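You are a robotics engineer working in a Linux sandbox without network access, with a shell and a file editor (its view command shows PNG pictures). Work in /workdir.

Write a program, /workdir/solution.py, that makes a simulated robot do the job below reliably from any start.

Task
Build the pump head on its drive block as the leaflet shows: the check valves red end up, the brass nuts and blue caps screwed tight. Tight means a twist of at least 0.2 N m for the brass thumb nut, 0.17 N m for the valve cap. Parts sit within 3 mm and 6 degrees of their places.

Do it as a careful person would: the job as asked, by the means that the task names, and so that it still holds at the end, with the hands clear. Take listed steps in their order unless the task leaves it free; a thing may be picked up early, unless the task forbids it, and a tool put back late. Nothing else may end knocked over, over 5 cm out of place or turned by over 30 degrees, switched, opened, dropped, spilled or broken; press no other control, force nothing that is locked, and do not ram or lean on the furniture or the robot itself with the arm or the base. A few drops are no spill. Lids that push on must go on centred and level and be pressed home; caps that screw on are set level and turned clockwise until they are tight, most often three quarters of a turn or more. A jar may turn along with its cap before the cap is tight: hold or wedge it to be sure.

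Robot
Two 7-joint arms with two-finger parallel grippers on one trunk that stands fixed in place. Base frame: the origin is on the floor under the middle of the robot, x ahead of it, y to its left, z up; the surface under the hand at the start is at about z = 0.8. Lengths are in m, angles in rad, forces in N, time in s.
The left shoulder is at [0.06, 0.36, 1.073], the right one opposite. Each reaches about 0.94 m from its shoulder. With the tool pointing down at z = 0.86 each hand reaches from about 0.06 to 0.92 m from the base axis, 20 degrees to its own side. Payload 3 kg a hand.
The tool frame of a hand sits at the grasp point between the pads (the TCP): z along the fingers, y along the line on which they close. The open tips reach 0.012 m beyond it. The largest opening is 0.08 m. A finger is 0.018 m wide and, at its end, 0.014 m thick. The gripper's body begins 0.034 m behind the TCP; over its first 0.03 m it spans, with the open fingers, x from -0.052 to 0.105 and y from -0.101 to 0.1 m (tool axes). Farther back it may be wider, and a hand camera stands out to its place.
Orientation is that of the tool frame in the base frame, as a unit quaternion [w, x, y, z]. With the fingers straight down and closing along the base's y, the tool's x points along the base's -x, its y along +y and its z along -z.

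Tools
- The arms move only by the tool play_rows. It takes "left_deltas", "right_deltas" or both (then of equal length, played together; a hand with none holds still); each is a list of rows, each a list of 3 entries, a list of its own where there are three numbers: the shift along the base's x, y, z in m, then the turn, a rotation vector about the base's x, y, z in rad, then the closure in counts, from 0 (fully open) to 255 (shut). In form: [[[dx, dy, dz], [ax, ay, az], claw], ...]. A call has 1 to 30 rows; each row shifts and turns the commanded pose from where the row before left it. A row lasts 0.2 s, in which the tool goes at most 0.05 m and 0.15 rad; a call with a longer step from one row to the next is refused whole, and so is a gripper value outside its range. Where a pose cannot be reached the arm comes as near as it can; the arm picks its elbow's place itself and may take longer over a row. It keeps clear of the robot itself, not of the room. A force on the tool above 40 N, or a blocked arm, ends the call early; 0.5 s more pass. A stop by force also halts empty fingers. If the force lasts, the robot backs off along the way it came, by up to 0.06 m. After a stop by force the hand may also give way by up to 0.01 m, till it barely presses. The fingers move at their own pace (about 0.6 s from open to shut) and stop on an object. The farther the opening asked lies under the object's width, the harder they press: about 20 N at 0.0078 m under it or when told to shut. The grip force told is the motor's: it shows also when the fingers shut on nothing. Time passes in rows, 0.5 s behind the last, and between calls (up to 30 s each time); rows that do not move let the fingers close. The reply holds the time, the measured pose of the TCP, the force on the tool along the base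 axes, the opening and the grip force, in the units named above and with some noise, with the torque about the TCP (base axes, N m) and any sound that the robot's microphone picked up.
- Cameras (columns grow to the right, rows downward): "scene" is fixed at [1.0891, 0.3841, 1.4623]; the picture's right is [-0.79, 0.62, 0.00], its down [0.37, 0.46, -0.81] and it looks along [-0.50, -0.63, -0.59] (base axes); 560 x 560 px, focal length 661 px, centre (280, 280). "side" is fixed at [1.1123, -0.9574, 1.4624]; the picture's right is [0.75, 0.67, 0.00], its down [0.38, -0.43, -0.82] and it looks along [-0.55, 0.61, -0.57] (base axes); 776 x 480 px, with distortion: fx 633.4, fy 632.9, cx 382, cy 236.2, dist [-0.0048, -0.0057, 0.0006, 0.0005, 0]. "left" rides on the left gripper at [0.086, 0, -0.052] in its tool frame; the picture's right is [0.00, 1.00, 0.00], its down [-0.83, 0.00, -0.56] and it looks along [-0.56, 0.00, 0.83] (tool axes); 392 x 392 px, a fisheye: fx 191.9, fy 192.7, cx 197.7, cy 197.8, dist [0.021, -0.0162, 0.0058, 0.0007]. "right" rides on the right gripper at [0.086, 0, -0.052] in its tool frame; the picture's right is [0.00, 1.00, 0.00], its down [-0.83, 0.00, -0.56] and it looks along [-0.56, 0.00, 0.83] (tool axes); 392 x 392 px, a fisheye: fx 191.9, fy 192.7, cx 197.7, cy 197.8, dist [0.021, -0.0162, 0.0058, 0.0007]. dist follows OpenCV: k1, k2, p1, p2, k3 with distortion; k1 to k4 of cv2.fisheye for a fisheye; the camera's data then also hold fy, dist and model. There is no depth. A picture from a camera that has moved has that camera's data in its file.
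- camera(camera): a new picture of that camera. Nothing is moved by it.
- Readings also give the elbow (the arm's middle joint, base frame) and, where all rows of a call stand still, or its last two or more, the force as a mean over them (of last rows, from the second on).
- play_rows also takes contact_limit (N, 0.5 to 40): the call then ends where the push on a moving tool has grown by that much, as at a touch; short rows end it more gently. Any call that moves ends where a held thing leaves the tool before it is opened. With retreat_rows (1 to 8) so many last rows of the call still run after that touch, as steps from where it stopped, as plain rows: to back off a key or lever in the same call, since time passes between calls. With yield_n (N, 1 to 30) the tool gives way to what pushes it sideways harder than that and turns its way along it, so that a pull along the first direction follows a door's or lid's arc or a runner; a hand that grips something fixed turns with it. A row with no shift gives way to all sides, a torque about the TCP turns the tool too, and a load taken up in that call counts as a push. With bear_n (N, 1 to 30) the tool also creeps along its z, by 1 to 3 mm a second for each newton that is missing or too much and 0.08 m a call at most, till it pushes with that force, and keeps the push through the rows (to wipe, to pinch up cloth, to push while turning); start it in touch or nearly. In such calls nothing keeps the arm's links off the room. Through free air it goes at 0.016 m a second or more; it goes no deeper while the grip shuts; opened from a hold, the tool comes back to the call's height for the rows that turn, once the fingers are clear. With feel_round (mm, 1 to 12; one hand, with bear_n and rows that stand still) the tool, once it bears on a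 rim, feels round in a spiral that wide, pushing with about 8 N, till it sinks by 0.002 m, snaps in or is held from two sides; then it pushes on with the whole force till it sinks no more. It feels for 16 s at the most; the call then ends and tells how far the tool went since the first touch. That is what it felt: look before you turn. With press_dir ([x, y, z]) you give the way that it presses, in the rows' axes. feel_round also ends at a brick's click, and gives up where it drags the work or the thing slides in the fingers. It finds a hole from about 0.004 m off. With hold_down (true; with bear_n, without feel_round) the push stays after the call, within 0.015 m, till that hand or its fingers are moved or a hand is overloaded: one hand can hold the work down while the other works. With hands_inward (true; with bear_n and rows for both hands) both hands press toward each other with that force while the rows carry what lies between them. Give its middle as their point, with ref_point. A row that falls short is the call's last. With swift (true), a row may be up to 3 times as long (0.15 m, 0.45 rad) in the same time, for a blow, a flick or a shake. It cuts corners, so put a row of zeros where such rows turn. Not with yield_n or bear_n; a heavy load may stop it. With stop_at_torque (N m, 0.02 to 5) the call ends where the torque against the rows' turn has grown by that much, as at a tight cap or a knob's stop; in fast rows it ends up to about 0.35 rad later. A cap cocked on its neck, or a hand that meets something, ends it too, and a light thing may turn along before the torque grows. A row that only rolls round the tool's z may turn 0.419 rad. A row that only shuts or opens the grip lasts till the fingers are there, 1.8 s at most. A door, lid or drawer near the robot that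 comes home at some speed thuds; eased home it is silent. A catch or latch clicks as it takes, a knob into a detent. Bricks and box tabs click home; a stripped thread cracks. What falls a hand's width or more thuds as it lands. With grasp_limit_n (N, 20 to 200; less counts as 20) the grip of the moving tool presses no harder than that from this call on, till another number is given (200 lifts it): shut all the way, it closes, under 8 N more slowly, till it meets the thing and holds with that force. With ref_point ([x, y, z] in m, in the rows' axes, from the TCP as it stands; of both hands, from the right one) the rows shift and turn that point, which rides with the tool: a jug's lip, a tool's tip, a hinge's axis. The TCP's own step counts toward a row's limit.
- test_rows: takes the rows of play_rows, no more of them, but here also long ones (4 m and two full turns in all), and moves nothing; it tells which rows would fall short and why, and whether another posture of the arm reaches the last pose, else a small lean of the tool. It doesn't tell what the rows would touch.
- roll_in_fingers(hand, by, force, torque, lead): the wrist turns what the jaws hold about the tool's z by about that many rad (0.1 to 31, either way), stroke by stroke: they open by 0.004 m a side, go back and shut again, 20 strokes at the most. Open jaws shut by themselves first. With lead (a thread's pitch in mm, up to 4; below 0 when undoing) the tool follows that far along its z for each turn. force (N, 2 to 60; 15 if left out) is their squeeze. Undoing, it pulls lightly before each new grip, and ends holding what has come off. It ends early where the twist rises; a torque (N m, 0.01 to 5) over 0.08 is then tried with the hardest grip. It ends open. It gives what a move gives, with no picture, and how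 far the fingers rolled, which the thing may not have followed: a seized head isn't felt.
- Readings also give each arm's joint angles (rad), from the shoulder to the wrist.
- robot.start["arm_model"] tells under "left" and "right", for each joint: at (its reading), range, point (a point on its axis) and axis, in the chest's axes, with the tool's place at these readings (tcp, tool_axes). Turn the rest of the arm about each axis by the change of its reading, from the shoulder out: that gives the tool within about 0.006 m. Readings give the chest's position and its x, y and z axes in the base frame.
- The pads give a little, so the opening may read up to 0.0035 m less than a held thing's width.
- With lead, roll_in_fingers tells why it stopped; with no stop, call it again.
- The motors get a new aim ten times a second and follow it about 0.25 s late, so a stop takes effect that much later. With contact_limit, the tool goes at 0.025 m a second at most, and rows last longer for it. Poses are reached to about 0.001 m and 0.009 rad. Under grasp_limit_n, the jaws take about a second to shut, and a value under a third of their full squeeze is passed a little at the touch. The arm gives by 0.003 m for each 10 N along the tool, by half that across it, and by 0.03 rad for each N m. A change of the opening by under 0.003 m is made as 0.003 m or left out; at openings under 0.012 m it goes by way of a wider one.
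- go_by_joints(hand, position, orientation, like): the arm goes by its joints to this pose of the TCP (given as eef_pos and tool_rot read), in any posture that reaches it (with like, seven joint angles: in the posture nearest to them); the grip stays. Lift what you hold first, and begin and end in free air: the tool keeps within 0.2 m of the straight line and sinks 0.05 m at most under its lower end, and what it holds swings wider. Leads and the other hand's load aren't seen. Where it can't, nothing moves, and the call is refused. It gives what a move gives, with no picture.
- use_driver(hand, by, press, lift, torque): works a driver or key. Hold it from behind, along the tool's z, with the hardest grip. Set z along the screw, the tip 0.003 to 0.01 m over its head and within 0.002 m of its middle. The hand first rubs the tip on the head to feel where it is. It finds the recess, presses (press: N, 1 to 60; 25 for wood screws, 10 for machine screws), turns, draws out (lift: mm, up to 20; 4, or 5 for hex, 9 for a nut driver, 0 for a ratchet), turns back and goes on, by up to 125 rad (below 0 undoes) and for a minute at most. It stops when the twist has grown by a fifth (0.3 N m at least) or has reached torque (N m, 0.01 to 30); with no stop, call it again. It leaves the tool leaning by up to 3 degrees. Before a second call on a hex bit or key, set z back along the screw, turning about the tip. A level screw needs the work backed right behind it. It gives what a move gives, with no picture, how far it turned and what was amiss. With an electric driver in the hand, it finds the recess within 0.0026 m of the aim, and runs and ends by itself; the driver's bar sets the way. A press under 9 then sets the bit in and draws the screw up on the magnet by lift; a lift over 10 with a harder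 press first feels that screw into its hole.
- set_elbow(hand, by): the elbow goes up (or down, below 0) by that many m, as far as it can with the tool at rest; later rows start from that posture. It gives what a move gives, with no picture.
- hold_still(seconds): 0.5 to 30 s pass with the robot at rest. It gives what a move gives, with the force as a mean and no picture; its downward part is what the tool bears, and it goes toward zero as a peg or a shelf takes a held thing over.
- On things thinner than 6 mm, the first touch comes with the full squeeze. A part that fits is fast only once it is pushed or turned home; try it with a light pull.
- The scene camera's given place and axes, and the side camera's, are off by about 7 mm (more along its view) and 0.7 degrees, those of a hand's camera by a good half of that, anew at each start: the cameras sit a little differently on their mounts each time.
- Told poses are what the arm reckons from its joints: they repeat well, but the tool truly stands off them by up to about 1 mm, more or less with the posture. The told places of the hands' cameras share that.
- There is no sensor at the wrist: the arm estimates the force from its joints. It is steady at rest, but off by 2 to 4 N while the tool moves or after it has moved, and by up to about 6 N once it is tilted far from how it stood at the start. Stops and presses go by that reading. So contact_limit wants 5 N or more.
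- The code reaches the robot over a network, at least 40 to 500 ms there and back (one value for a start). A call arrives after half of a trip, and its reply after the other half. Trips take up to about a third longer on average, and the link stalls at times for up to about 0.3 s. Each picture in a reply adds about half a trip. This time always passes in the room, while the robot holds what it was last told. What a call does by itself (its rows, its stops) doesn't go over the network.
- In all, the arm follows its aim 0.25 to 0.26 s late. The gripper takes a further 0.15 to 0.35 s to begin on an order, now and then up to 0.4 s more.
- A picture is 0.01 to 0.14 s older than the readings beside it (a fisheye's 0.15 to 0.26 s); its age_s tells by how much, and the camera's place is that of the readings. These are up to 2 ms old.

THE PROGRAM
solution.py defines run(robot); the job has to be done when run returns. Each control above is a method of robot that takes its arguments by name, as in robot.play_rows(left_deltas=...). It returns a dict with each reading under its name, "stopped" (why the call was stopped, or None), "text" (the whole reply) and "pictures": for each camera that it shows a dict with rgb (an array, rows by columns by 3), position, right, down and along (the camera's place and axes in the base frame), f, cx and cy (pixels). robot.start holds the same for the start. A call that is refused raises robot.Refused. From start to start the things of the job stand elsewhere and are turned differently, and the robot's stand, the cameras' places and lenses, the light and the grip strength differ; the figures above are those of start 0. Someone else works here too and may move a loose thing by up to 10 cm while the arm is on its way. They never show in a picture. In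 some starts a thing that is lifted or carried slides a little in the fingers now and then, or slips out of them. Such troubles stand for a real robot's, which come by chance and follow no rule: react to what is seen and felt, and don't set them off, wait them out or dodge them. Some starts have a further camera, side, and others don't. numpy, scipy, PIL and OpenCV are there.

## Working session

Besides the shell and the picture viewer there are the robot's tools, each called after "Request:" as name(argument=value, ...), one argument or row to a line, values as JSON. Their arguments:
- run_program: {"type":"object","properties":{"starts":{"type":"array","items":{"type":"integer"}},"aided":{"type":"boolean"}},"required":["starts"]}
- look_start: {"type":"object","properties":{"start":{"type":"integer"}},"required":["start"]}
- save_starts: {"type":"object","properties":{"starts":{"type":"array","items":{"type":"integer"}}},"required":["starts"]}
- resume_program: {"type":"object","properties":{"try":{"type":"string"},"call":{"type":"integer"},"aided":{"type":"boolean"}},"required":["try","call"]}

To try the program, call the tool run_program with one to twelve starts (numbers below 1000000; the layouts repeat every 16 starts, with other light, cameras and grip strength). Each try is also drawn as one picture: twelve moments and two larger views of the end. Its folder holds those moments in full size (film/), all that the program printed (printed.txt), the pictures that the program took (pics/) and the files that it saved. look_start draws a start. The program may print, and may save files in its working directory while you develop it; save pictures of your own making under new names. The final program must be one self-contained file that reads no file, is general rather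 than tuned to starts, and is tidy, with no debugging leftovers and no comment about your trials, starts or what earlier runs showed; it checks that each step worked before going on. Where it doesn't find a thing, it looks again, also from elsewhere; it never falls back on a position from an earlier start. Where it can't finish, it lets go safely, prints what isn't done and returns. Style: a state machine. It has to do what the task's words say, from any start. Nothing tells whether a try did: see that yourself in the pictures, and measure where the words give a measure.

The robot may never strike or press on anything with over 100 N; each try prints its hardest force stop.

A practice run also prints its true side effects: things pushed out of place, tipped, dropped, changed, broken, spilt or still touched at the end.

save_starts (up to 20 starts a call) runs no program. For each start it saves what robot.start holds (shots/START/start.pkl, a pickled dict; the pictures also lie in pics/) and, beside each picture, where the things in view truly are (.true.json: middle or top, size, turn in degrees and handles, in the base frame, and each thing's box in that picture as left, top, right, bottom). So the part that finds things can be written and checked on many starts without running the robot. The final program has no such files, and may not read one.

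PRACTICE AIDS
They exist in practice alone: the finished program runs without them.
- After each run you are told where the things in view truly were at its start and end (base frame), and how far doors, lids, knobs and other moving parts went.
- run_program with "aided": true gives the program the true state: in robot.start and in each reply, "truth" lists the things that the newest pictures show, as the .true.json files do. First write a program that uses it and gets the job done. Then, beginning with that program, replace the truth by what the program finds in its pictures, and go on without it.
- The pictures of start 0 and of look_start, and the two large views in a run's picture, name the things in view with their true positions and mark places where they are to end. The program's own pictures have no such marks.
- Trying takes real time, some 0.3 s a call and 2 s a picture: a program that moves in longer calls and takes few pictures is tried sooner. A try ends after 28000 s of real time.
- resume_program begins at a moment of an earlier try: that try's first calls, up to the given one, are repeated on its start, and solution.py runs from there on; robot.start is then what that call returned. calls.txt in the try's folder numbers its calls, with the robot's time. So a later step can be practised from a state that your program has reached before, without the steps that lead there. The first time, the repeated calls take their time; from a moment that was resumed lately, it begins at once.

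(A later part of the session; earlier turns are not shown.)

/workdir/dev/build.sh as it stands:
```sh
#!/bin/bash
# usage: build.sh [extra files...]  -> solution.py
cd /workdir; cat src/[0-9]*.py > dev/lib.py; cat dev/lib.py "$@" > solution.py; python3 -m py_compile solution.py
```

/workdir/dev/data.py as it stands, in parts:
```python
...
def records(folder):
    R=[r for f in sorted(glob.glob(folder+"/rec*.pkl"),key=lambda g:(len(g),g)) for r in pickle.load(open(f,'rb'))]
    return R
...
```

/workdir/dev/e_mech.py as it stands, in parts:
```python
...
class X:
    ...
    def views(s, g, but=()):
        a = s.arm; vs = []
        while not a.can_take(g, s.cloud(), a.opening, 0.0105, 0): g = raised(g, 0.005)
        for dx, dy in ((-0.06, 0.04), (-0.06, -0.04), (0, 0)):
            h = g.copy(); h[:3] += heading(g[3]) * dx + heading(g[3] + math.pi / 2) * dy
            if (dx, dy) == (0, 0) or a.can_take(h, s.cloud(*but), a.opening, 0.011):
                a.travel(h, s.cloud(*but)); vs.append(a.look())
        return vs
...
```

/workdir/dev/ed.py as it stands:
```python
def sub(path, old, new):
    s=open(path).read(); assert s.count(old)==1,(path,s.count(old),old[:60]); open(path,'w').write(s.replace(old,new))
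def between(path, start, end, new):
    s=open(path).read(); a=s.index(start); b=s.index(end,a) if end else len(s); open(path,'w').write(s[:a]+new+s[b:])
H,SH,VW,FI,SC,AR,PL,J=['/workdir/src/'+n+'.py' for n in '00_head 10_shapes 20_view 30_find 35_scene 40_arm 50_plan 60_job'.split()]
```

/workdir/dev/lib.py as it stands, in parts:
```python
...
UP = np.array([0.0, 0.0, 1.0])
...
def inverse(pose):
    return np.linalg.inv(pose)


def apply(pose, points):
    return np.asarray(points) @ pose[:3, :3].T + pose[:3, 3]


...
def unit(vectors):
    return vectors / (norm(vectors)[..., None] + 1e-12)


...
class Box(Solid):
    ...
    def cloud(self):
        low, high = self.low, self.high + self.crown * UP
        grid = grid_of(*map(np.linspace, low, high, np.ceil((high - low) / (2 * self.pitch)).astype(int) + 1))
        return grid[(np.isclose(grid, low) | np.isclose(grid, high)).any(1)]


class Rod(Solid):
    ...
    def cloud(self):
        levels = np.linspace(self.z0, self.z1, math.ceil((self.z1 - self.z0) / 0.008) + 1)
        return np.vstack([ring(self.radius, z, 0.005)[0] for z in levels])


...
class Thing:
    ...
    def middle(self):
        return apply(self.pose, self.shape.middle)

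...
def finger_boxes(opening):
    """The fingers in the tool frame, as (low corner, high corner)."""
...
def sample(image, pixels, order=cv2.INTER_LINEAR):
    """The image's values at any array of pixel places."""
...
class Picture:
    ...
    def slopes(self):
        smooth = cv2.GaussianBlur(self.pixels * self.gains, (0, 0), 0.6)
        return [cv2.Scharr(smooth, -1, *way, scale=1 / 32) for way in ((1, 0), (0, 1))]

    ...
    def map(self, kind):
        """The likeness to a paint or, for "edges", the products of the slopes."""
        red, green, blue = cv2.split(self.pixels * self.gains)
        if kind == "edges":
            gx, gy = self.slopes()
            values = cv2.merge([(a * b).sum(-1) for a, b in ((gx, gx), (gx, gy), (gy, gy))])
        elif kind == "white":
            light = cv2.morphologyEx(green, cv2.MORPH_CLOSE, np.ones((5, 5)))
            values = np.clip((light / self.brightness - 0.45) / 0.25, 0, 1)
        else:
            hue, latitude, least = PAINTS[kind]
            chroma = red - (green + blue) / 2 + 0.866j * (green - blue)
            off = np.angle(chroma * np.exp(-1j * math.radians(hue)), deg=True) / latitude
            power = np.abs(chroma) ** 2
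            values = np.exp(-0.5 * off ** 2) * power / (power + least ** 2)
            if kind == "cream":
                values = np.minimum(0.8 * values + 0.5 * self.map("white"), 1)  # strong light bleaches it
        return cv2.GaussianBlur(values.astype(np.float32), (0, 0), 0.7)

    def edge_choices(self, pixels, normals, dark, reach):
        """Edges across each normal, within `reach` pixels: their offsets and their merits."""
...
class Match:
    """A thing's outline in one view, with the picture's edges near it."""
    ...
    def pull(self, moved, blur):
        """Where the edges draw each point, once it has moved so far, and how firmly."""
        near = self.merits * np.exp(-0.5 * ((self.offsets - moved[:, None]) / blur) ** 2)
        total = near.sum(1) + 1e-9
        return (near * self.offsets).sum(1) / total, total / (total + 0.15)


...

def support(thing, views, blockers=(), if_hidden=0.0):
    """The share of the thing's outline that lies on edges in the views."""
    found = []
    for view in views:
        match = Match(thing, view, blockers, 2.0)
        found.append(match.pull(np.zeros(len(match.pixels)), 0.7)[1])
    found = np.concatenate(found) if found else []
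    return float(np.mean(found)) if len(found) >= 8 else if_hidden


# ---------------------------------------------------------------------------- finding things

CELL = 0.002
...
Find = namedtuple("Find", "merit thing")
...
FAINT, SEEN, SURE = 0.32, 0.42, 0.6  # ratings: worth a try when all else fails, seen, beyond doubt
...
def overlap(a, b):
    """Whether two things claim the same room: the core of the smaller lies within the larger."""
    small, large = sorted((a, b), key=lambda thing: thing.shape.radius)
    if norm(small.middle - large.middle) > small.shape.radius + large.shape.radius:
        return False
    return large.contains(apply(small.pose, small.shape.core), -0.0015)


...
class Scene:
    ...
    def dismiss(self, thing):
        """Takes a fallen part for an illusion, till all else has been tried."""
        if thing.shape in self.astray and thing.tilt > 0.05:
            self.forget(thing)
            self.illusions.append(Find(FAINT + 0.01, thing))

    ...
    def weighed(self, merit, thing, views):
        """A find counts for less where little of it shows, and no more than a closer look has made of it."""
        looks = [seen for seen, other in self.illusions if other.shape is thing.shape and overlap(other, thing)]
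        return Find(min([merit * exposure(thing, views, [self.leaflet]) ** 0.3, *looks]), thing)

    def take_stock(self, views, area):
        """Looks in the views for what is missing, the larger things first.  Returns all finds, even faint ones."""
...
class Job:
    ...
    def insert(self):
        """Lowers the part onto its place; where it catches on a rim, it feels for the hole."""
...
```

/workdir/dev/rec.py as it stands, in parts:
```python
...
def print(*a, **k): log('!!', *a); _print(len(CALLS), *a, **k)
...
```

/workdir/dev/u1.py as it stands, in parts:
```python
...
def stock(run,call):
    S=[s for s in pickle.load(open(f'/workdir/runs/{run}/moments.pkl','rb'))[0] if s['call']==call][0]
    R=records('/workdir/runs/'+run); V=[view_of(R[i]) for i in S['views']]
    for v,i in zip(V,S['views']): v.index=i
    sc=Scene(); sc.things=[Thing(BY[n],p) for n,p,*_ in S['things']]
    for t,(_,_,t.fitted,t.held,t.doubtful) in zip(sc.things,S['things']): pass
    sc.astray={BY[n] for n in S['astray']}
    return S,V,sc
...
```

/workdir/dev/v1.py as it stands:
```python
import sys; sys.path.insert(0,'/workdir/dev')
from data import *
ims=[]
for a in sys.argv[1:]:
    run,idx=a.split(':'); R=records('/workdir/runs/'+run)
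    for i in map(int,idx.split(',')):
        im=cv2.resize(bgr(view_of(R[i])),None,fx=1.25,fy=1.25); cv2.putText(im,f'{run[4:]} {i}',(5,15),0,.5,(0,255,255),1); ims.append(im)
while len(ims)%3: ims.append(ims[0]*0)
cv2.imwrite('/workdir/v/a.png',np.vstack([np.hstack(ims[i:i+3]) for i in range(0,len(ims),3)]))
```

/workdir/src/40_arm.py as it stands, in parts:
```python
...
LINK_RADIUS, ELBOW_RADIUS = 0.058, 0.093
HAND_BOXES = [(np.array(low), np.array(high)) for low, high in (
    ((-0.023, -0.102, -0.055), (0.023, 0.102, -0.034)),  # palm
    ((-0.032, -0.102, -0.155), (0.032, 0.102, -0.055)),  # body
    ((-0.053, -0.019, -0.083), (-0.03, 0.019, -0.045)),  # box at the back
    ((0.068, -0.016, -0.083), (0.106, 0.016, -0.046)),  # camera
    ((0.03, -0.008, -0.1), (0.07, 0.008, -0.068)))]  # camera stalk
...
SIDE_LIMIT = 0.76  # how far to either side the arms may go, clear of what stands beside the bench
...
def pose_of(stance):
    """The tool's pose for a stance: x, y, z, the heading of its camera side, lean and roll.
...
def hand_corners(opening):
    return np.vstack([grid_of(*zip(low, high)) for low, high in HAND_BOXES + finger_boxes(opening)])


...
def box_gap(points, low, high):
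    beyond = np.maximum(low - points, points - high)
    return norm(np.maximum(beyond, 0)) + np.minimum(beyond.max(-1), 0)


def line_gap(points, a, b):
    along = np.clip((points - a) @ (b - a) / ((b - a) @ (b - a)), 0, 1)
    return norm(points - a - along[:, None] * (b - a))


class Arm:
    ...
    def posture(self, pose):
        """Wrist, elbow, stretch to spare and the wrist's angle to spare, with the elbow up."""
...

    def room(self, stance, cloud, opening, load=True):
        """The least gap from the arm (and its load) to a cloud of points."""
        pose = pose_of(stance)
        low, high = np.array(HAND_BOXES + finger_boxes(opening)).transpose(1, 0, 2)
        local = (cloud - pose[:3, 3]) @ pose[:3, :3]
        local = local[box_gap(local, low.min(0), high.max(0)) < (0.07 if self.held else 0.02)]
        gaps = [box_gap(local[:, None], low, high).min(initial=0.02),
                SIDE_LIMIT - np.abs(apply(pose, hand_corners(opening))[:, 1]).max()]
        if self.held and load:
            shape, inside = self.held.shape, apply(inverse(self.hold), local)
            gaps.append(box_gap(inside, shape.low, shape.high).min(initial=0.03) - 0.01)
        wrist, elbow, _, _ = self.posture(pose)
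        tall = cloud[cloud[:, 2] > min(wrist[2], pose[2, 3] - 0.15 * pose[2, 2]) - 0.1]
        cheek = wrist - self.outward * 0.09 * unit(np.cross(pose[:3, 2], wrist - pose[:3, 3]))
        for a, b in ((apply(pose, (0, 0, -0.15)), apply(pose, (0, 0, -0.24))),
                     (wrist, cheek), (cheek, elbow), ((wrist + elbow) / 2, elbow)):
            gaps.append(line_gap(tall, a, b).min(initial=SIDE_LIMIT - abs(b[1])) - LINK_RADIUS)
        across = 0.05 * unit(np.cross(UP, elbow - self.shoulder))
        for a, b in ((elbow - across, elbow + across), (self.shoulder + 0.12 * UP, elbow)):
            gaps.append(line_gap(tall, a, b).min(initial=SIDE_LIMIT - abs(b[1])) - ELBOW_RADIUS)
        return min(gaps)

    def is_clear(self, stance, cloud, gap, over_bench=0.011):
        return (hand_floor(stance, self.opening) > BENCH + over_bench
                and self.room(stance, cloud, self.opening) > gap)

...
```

```bash
cd /workdir && export OMP_NUM_THREADS=1; python - <<'E'
import sys; sys.path.insert(0,'dev')
from ed import *
between(AR,'''    def room(self, stance''','''    def is_clear''','''    def room(self, stance, cloud, opening, load=True):
        """The least gap from the arm (and its load) to a cloud of points; below 0 past the side limit."""
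        pose = pose_of(stance)
        low, high = np.array(HAND_BOXES + finger_boxes(opening)).transpose(1, 0, 2)
        local = (cloud - pose[:3, 3]) @ pose[:3, :3]
        local = local[box_gap(local, low.min(0), high.max(0)) < (0.07 if self.held else 0.02)]
        gaps = [box_gap(local[:, None], low, high).min(initial=0.02)]
        if self.held and load:
            shape, inside = self.held.shape, apply(inverse(self.hold), local)
            gaps.append(box_gap(inside, shape.low, shape.high).min(initial=0.03) - 0.01)
        wrist, elbow, _, _ = self.posture(pose)
        cheek = wrist - self.outward * 0.09 * unit(np.cross(pose[:3, 2], wrist - pose[:3, 3]))
        across = 0.05 * unit(np.cross(UP, elbow - self.shoulder))
        limbs = [(*apply(pose, [(0, 0, -0.15), (0, 0, -0.24)]), LINK_RADIUS), (wrist, cheek, LINK_RADIUS),
                 (cheek, elbow, LINK_RADIUS), ((wrist + elbow) / 2, elbow, LINK_RADIUS),
                 (elbow - across, elbow + across, ELBOW_RADIUS), (self.shoulder + 0.12 * UP, elbow, ELBOW_RADIUS)]
        widest = np.abs(apply(pose, hand_corners(opening))[:, 1]).max()
        if max(widest, *(abs(end[1]) + radius for _, end, radius in limbs)) > SIDE_LIMIT:
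            return -1.0
        tall = cloud[cloud[:, 2] > min(wrist[2], pose[2, 3] - 0.15 * pose[2, 2]) - 0.1]
        return min(gaps + [line_gap(tall, a, b).min(initial=1.0) - radius for a, b, radius in limbs])

''')
sub(SC,'''        """A find counts for less where little of it shows, and no more than a closer look has made of it."""
        looks = [seen for seen, other in self.illusions if other.shape is thing.shape and overlap(other, thing)]
''','''        """A find counts for less where little of it shows, and hardly more than a closer look has made of it."""
        looks = [seen + 0.02 * merit for seen, other in self.illusions
                 if other.shape is thing.shape and overlap(other, thing)]
''')
sub(SC,"Find(FAINT + 0.01, thing)","Find(FAINT, thing)")
E
dev/build.sh dev/rec.py; timeout 500 python dev/replan.py 047_start178 647 | tail -1;  python dev/v1.py 047_start174:$(python - <<'E'
import sys; sys.path.insert(0,'/workdir/dev')
from data import *
R=records('/workdir/runs/047_start174'); print(','.join(str(i) for i,r in enumerate(R) if 170<r['call']<=180 or 630<r['call']<=638 or i in(9,10,33,34,35)))
E
)
```

```text
approach 8.521934986114502
```

View /workdir/v/a.png

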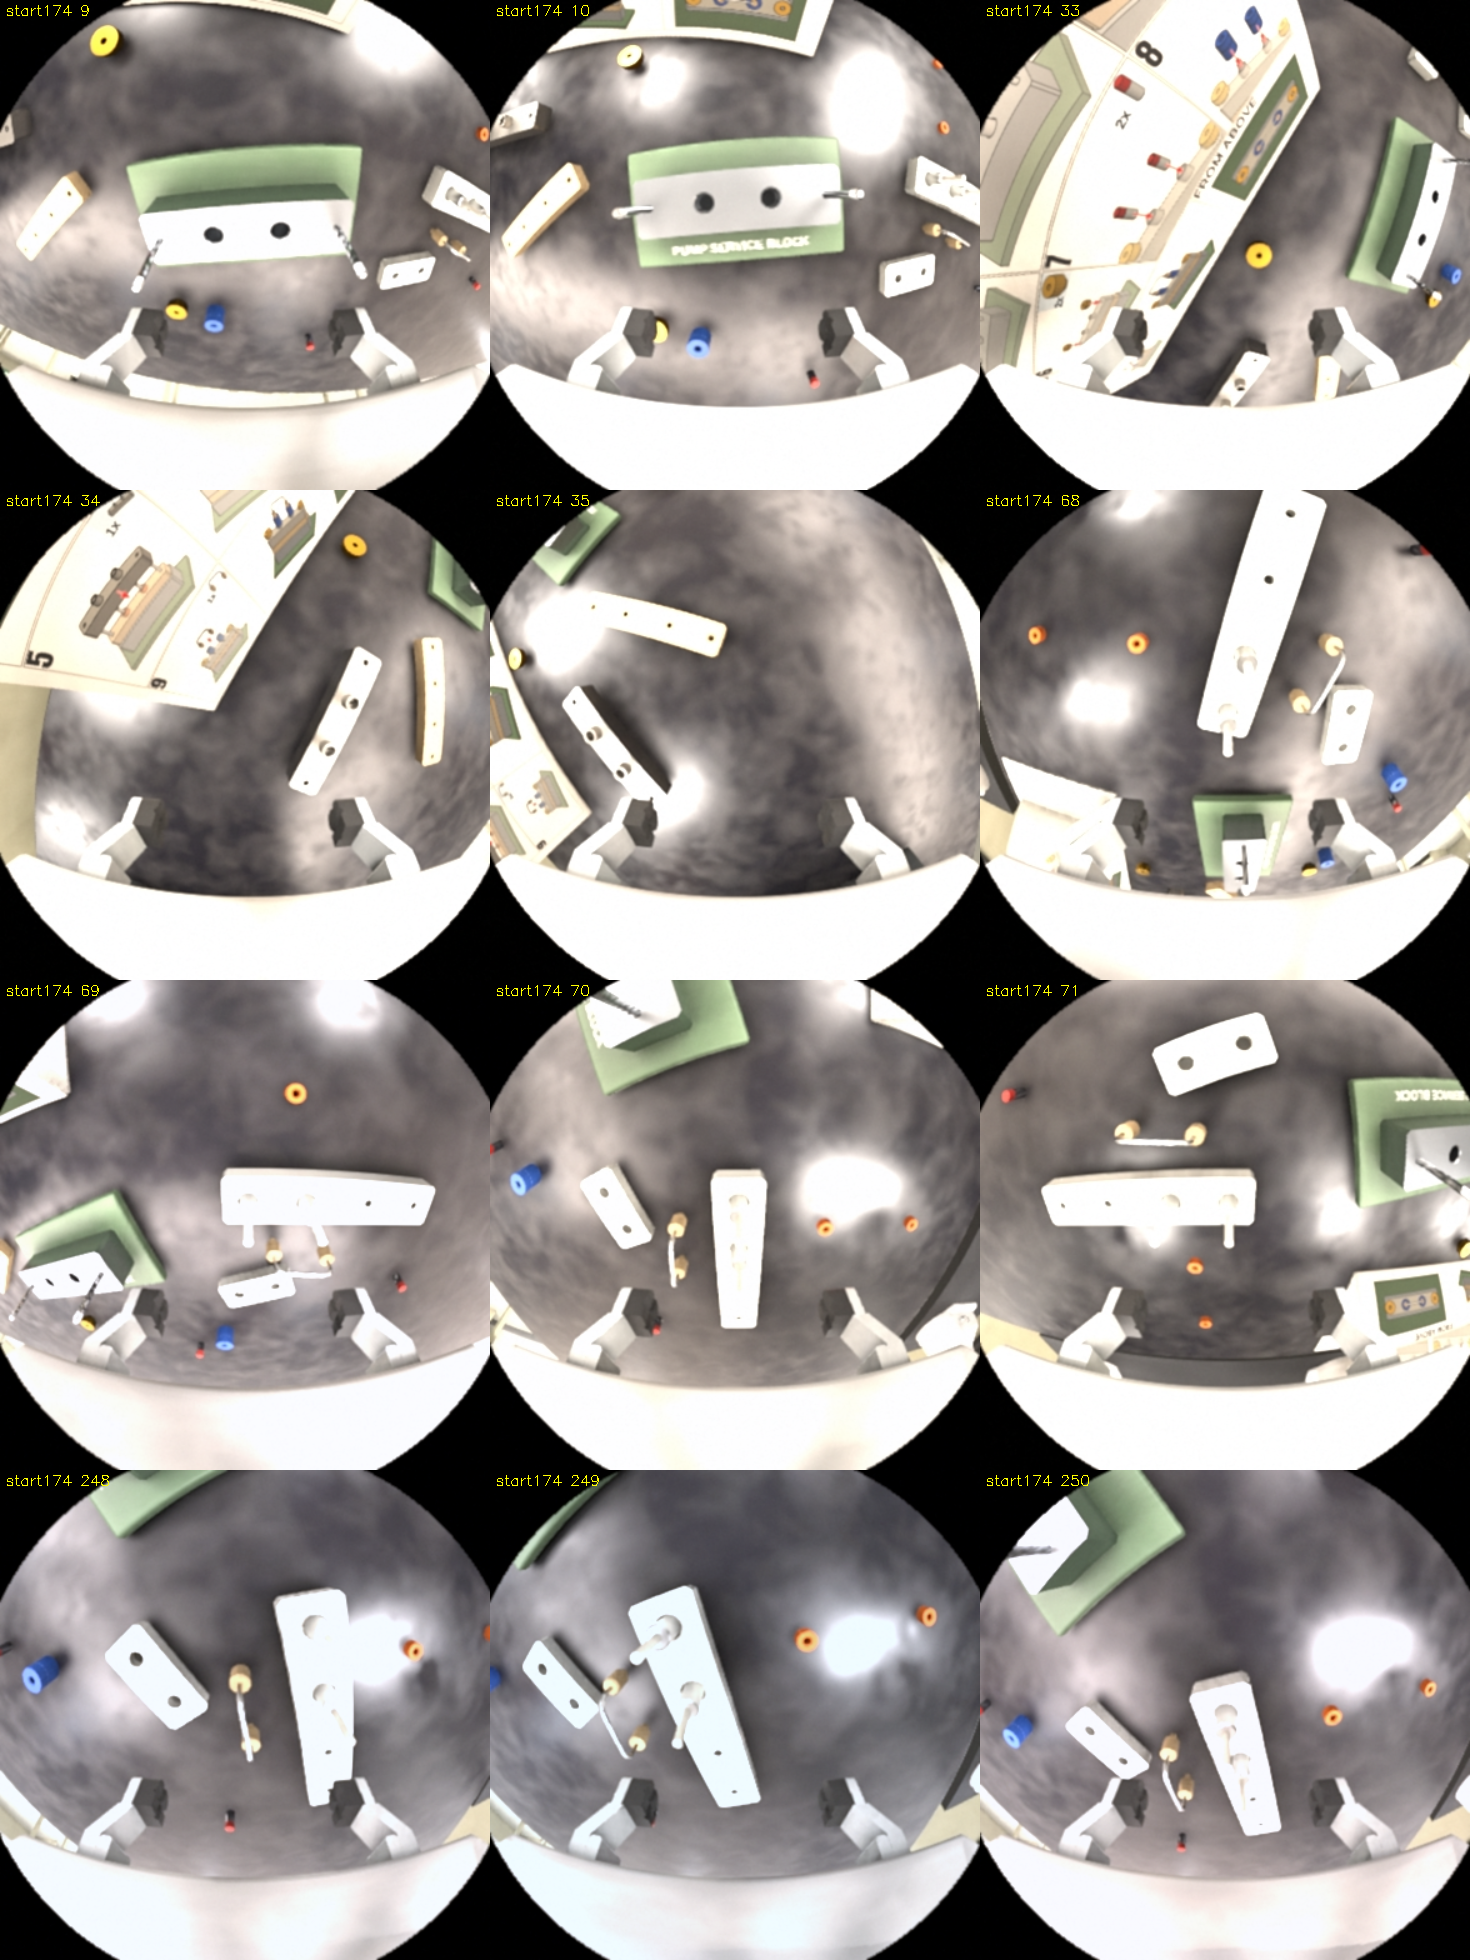

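```bash
cd /workdir && export OMP_NUM_THREADS=1; cp dev/lib.py dev/lib_before.py; python - <<'E'
import sys; sys.path.insert(0,'dev')
from ed import *
sub(VW,'''        """The likeness to a paint or, for "edges", the products of the slopes."""
''','''        """The likeness to a paint, how far the light has "bleached" all paint, or the slopes' products for "edges"."""
''')
sub(VW,'''        elif kind == "white":
''','''        elif kind == "bleached":
            values = np.clip((np.minimum(np.minimum(red, green), blue) - 205) / 25, 0, 1)
        elif kind == "white":
''')
sub(VW,'''  # strong light bleaches it
''','''  # strong light bleaches it
            elif kind == "tan":
                values = np.maximum(values, 0.5 * self.map("bleached"))
''')
between(VW,'def support(',None,'''def support(thing, views, blockers=(), if_hidden=0.0):
    """The share of the thing's outline that lies on edges in the views.

    An edge that is missing counts for less where the picture is bleached.
    """
    found, doubt = np.zeros((2, 0))
    for view in views:
        match = Match(thing, view, blockers, 2.0)
        found = np.append(found, match.pull(np.zeros(len(match.pixels)), 0.7)[1])
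        doubt = np.append(doubt, sample(view.picture.map("bleached"), match.pixels))
    return float(found.sum() / np.sum(1 - 0.7 * doubt * (1 - found))) if len(found) >= 8 else if_hidden
''')
E
dev/build.sh dev/rec.py; cat > dev/x5.py <<'E'
import sys; sys.path.insert(0,'/workdir/dev')
from u1 import *
run=sys.argv[1]
for call in map(int,sys.argv[2:]):
    S,V,sc=stock(run,call)
    lib.note=lambda k,*a: print(call,a[0].name,[f'{f.merit:.2f}{f.thing.middle[:2].round(3)}' for f in a[1][:4]]) if k=='stock' else None
    sc.take_stock(V,S['area'])
E
timeout 550 python dev/x5.py 047_start174 95 180 318 434
```

```text
95 piston holder ['0.75[0.61  0.029]', '0.50[ 0.734 -0.472]', '0.39[ 0.625 -0.584]']
95 valve holder ['0.76[ 0.719 -0.036]', '0.57[ 0.756 -0.503]', '0.53[ 0.703 -0.441]']
95 wash plate ['0.56[ 0.729 -0.471]', '0.00[ 0.623 -0.566]', '0.00[ 0.627 -0.601]']
95 pump head ['0.65[ 0.623 -0.562]', '0.42[ 0.629 -0.609]', '0.24[0.309 0.174]']
95 valve cap ['0.68[ 0.821 -0.077]', '0.64[ 0.831 -0.256]', '0.00[ 0.548 -0.38 ]', '0.00[ 0.825 -0.303]']
95 brass thumb nut ['0.56[ 0.827 -0.304]', '0.55[ 0.547 -0.382]', '0.17[ 0.308 -0.78 ]', '0.17[ 0.307 -0.742]']
95 link capillary ['0.57[0.665 0.002]', '0.28[ 0.66  -0.047]']
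95 piston seal ['0.54[ 0.53  -0.012]', '0.52[ 0.428 -0.016]', '0.18[ 0.866 -0.119]']
95 check valve ['0.71[ 0.864 -0.117]', '0.67[0.719 0.139]', '0.00[ 1.069 -0.708]', '0.00[ 1.082 -0.699]']
95 piston ['0.59[ 0.61 -0.  ]', '0.59[ 0.61  -0.045]', '0.25[ 1.026 -0.639]', '0.18[ 0.434 -0.002]']
180 wash plate []
180 piston ['0.52[ 0.61  -0.046]', '0.35[ 0.61  -0.002]', '0.27[0.594 0.084]', '0.26[ 0.635 -0.036]']
318 wash plate []
318 piston ['0.57[ 0.61  -0.046]', '0.47[0.61 0.  ]', '0.26[ 0.67  -0.012]', '0.25[ 0.67  -0.017]']
434 wash plate []
434 piston ['0.60[ 0.61  -0.046]', '0.37[ 0.61 -0.  ]', '0.27[ 0.673 -0.019]', '0.26[ 0.67  -0.013]']
```

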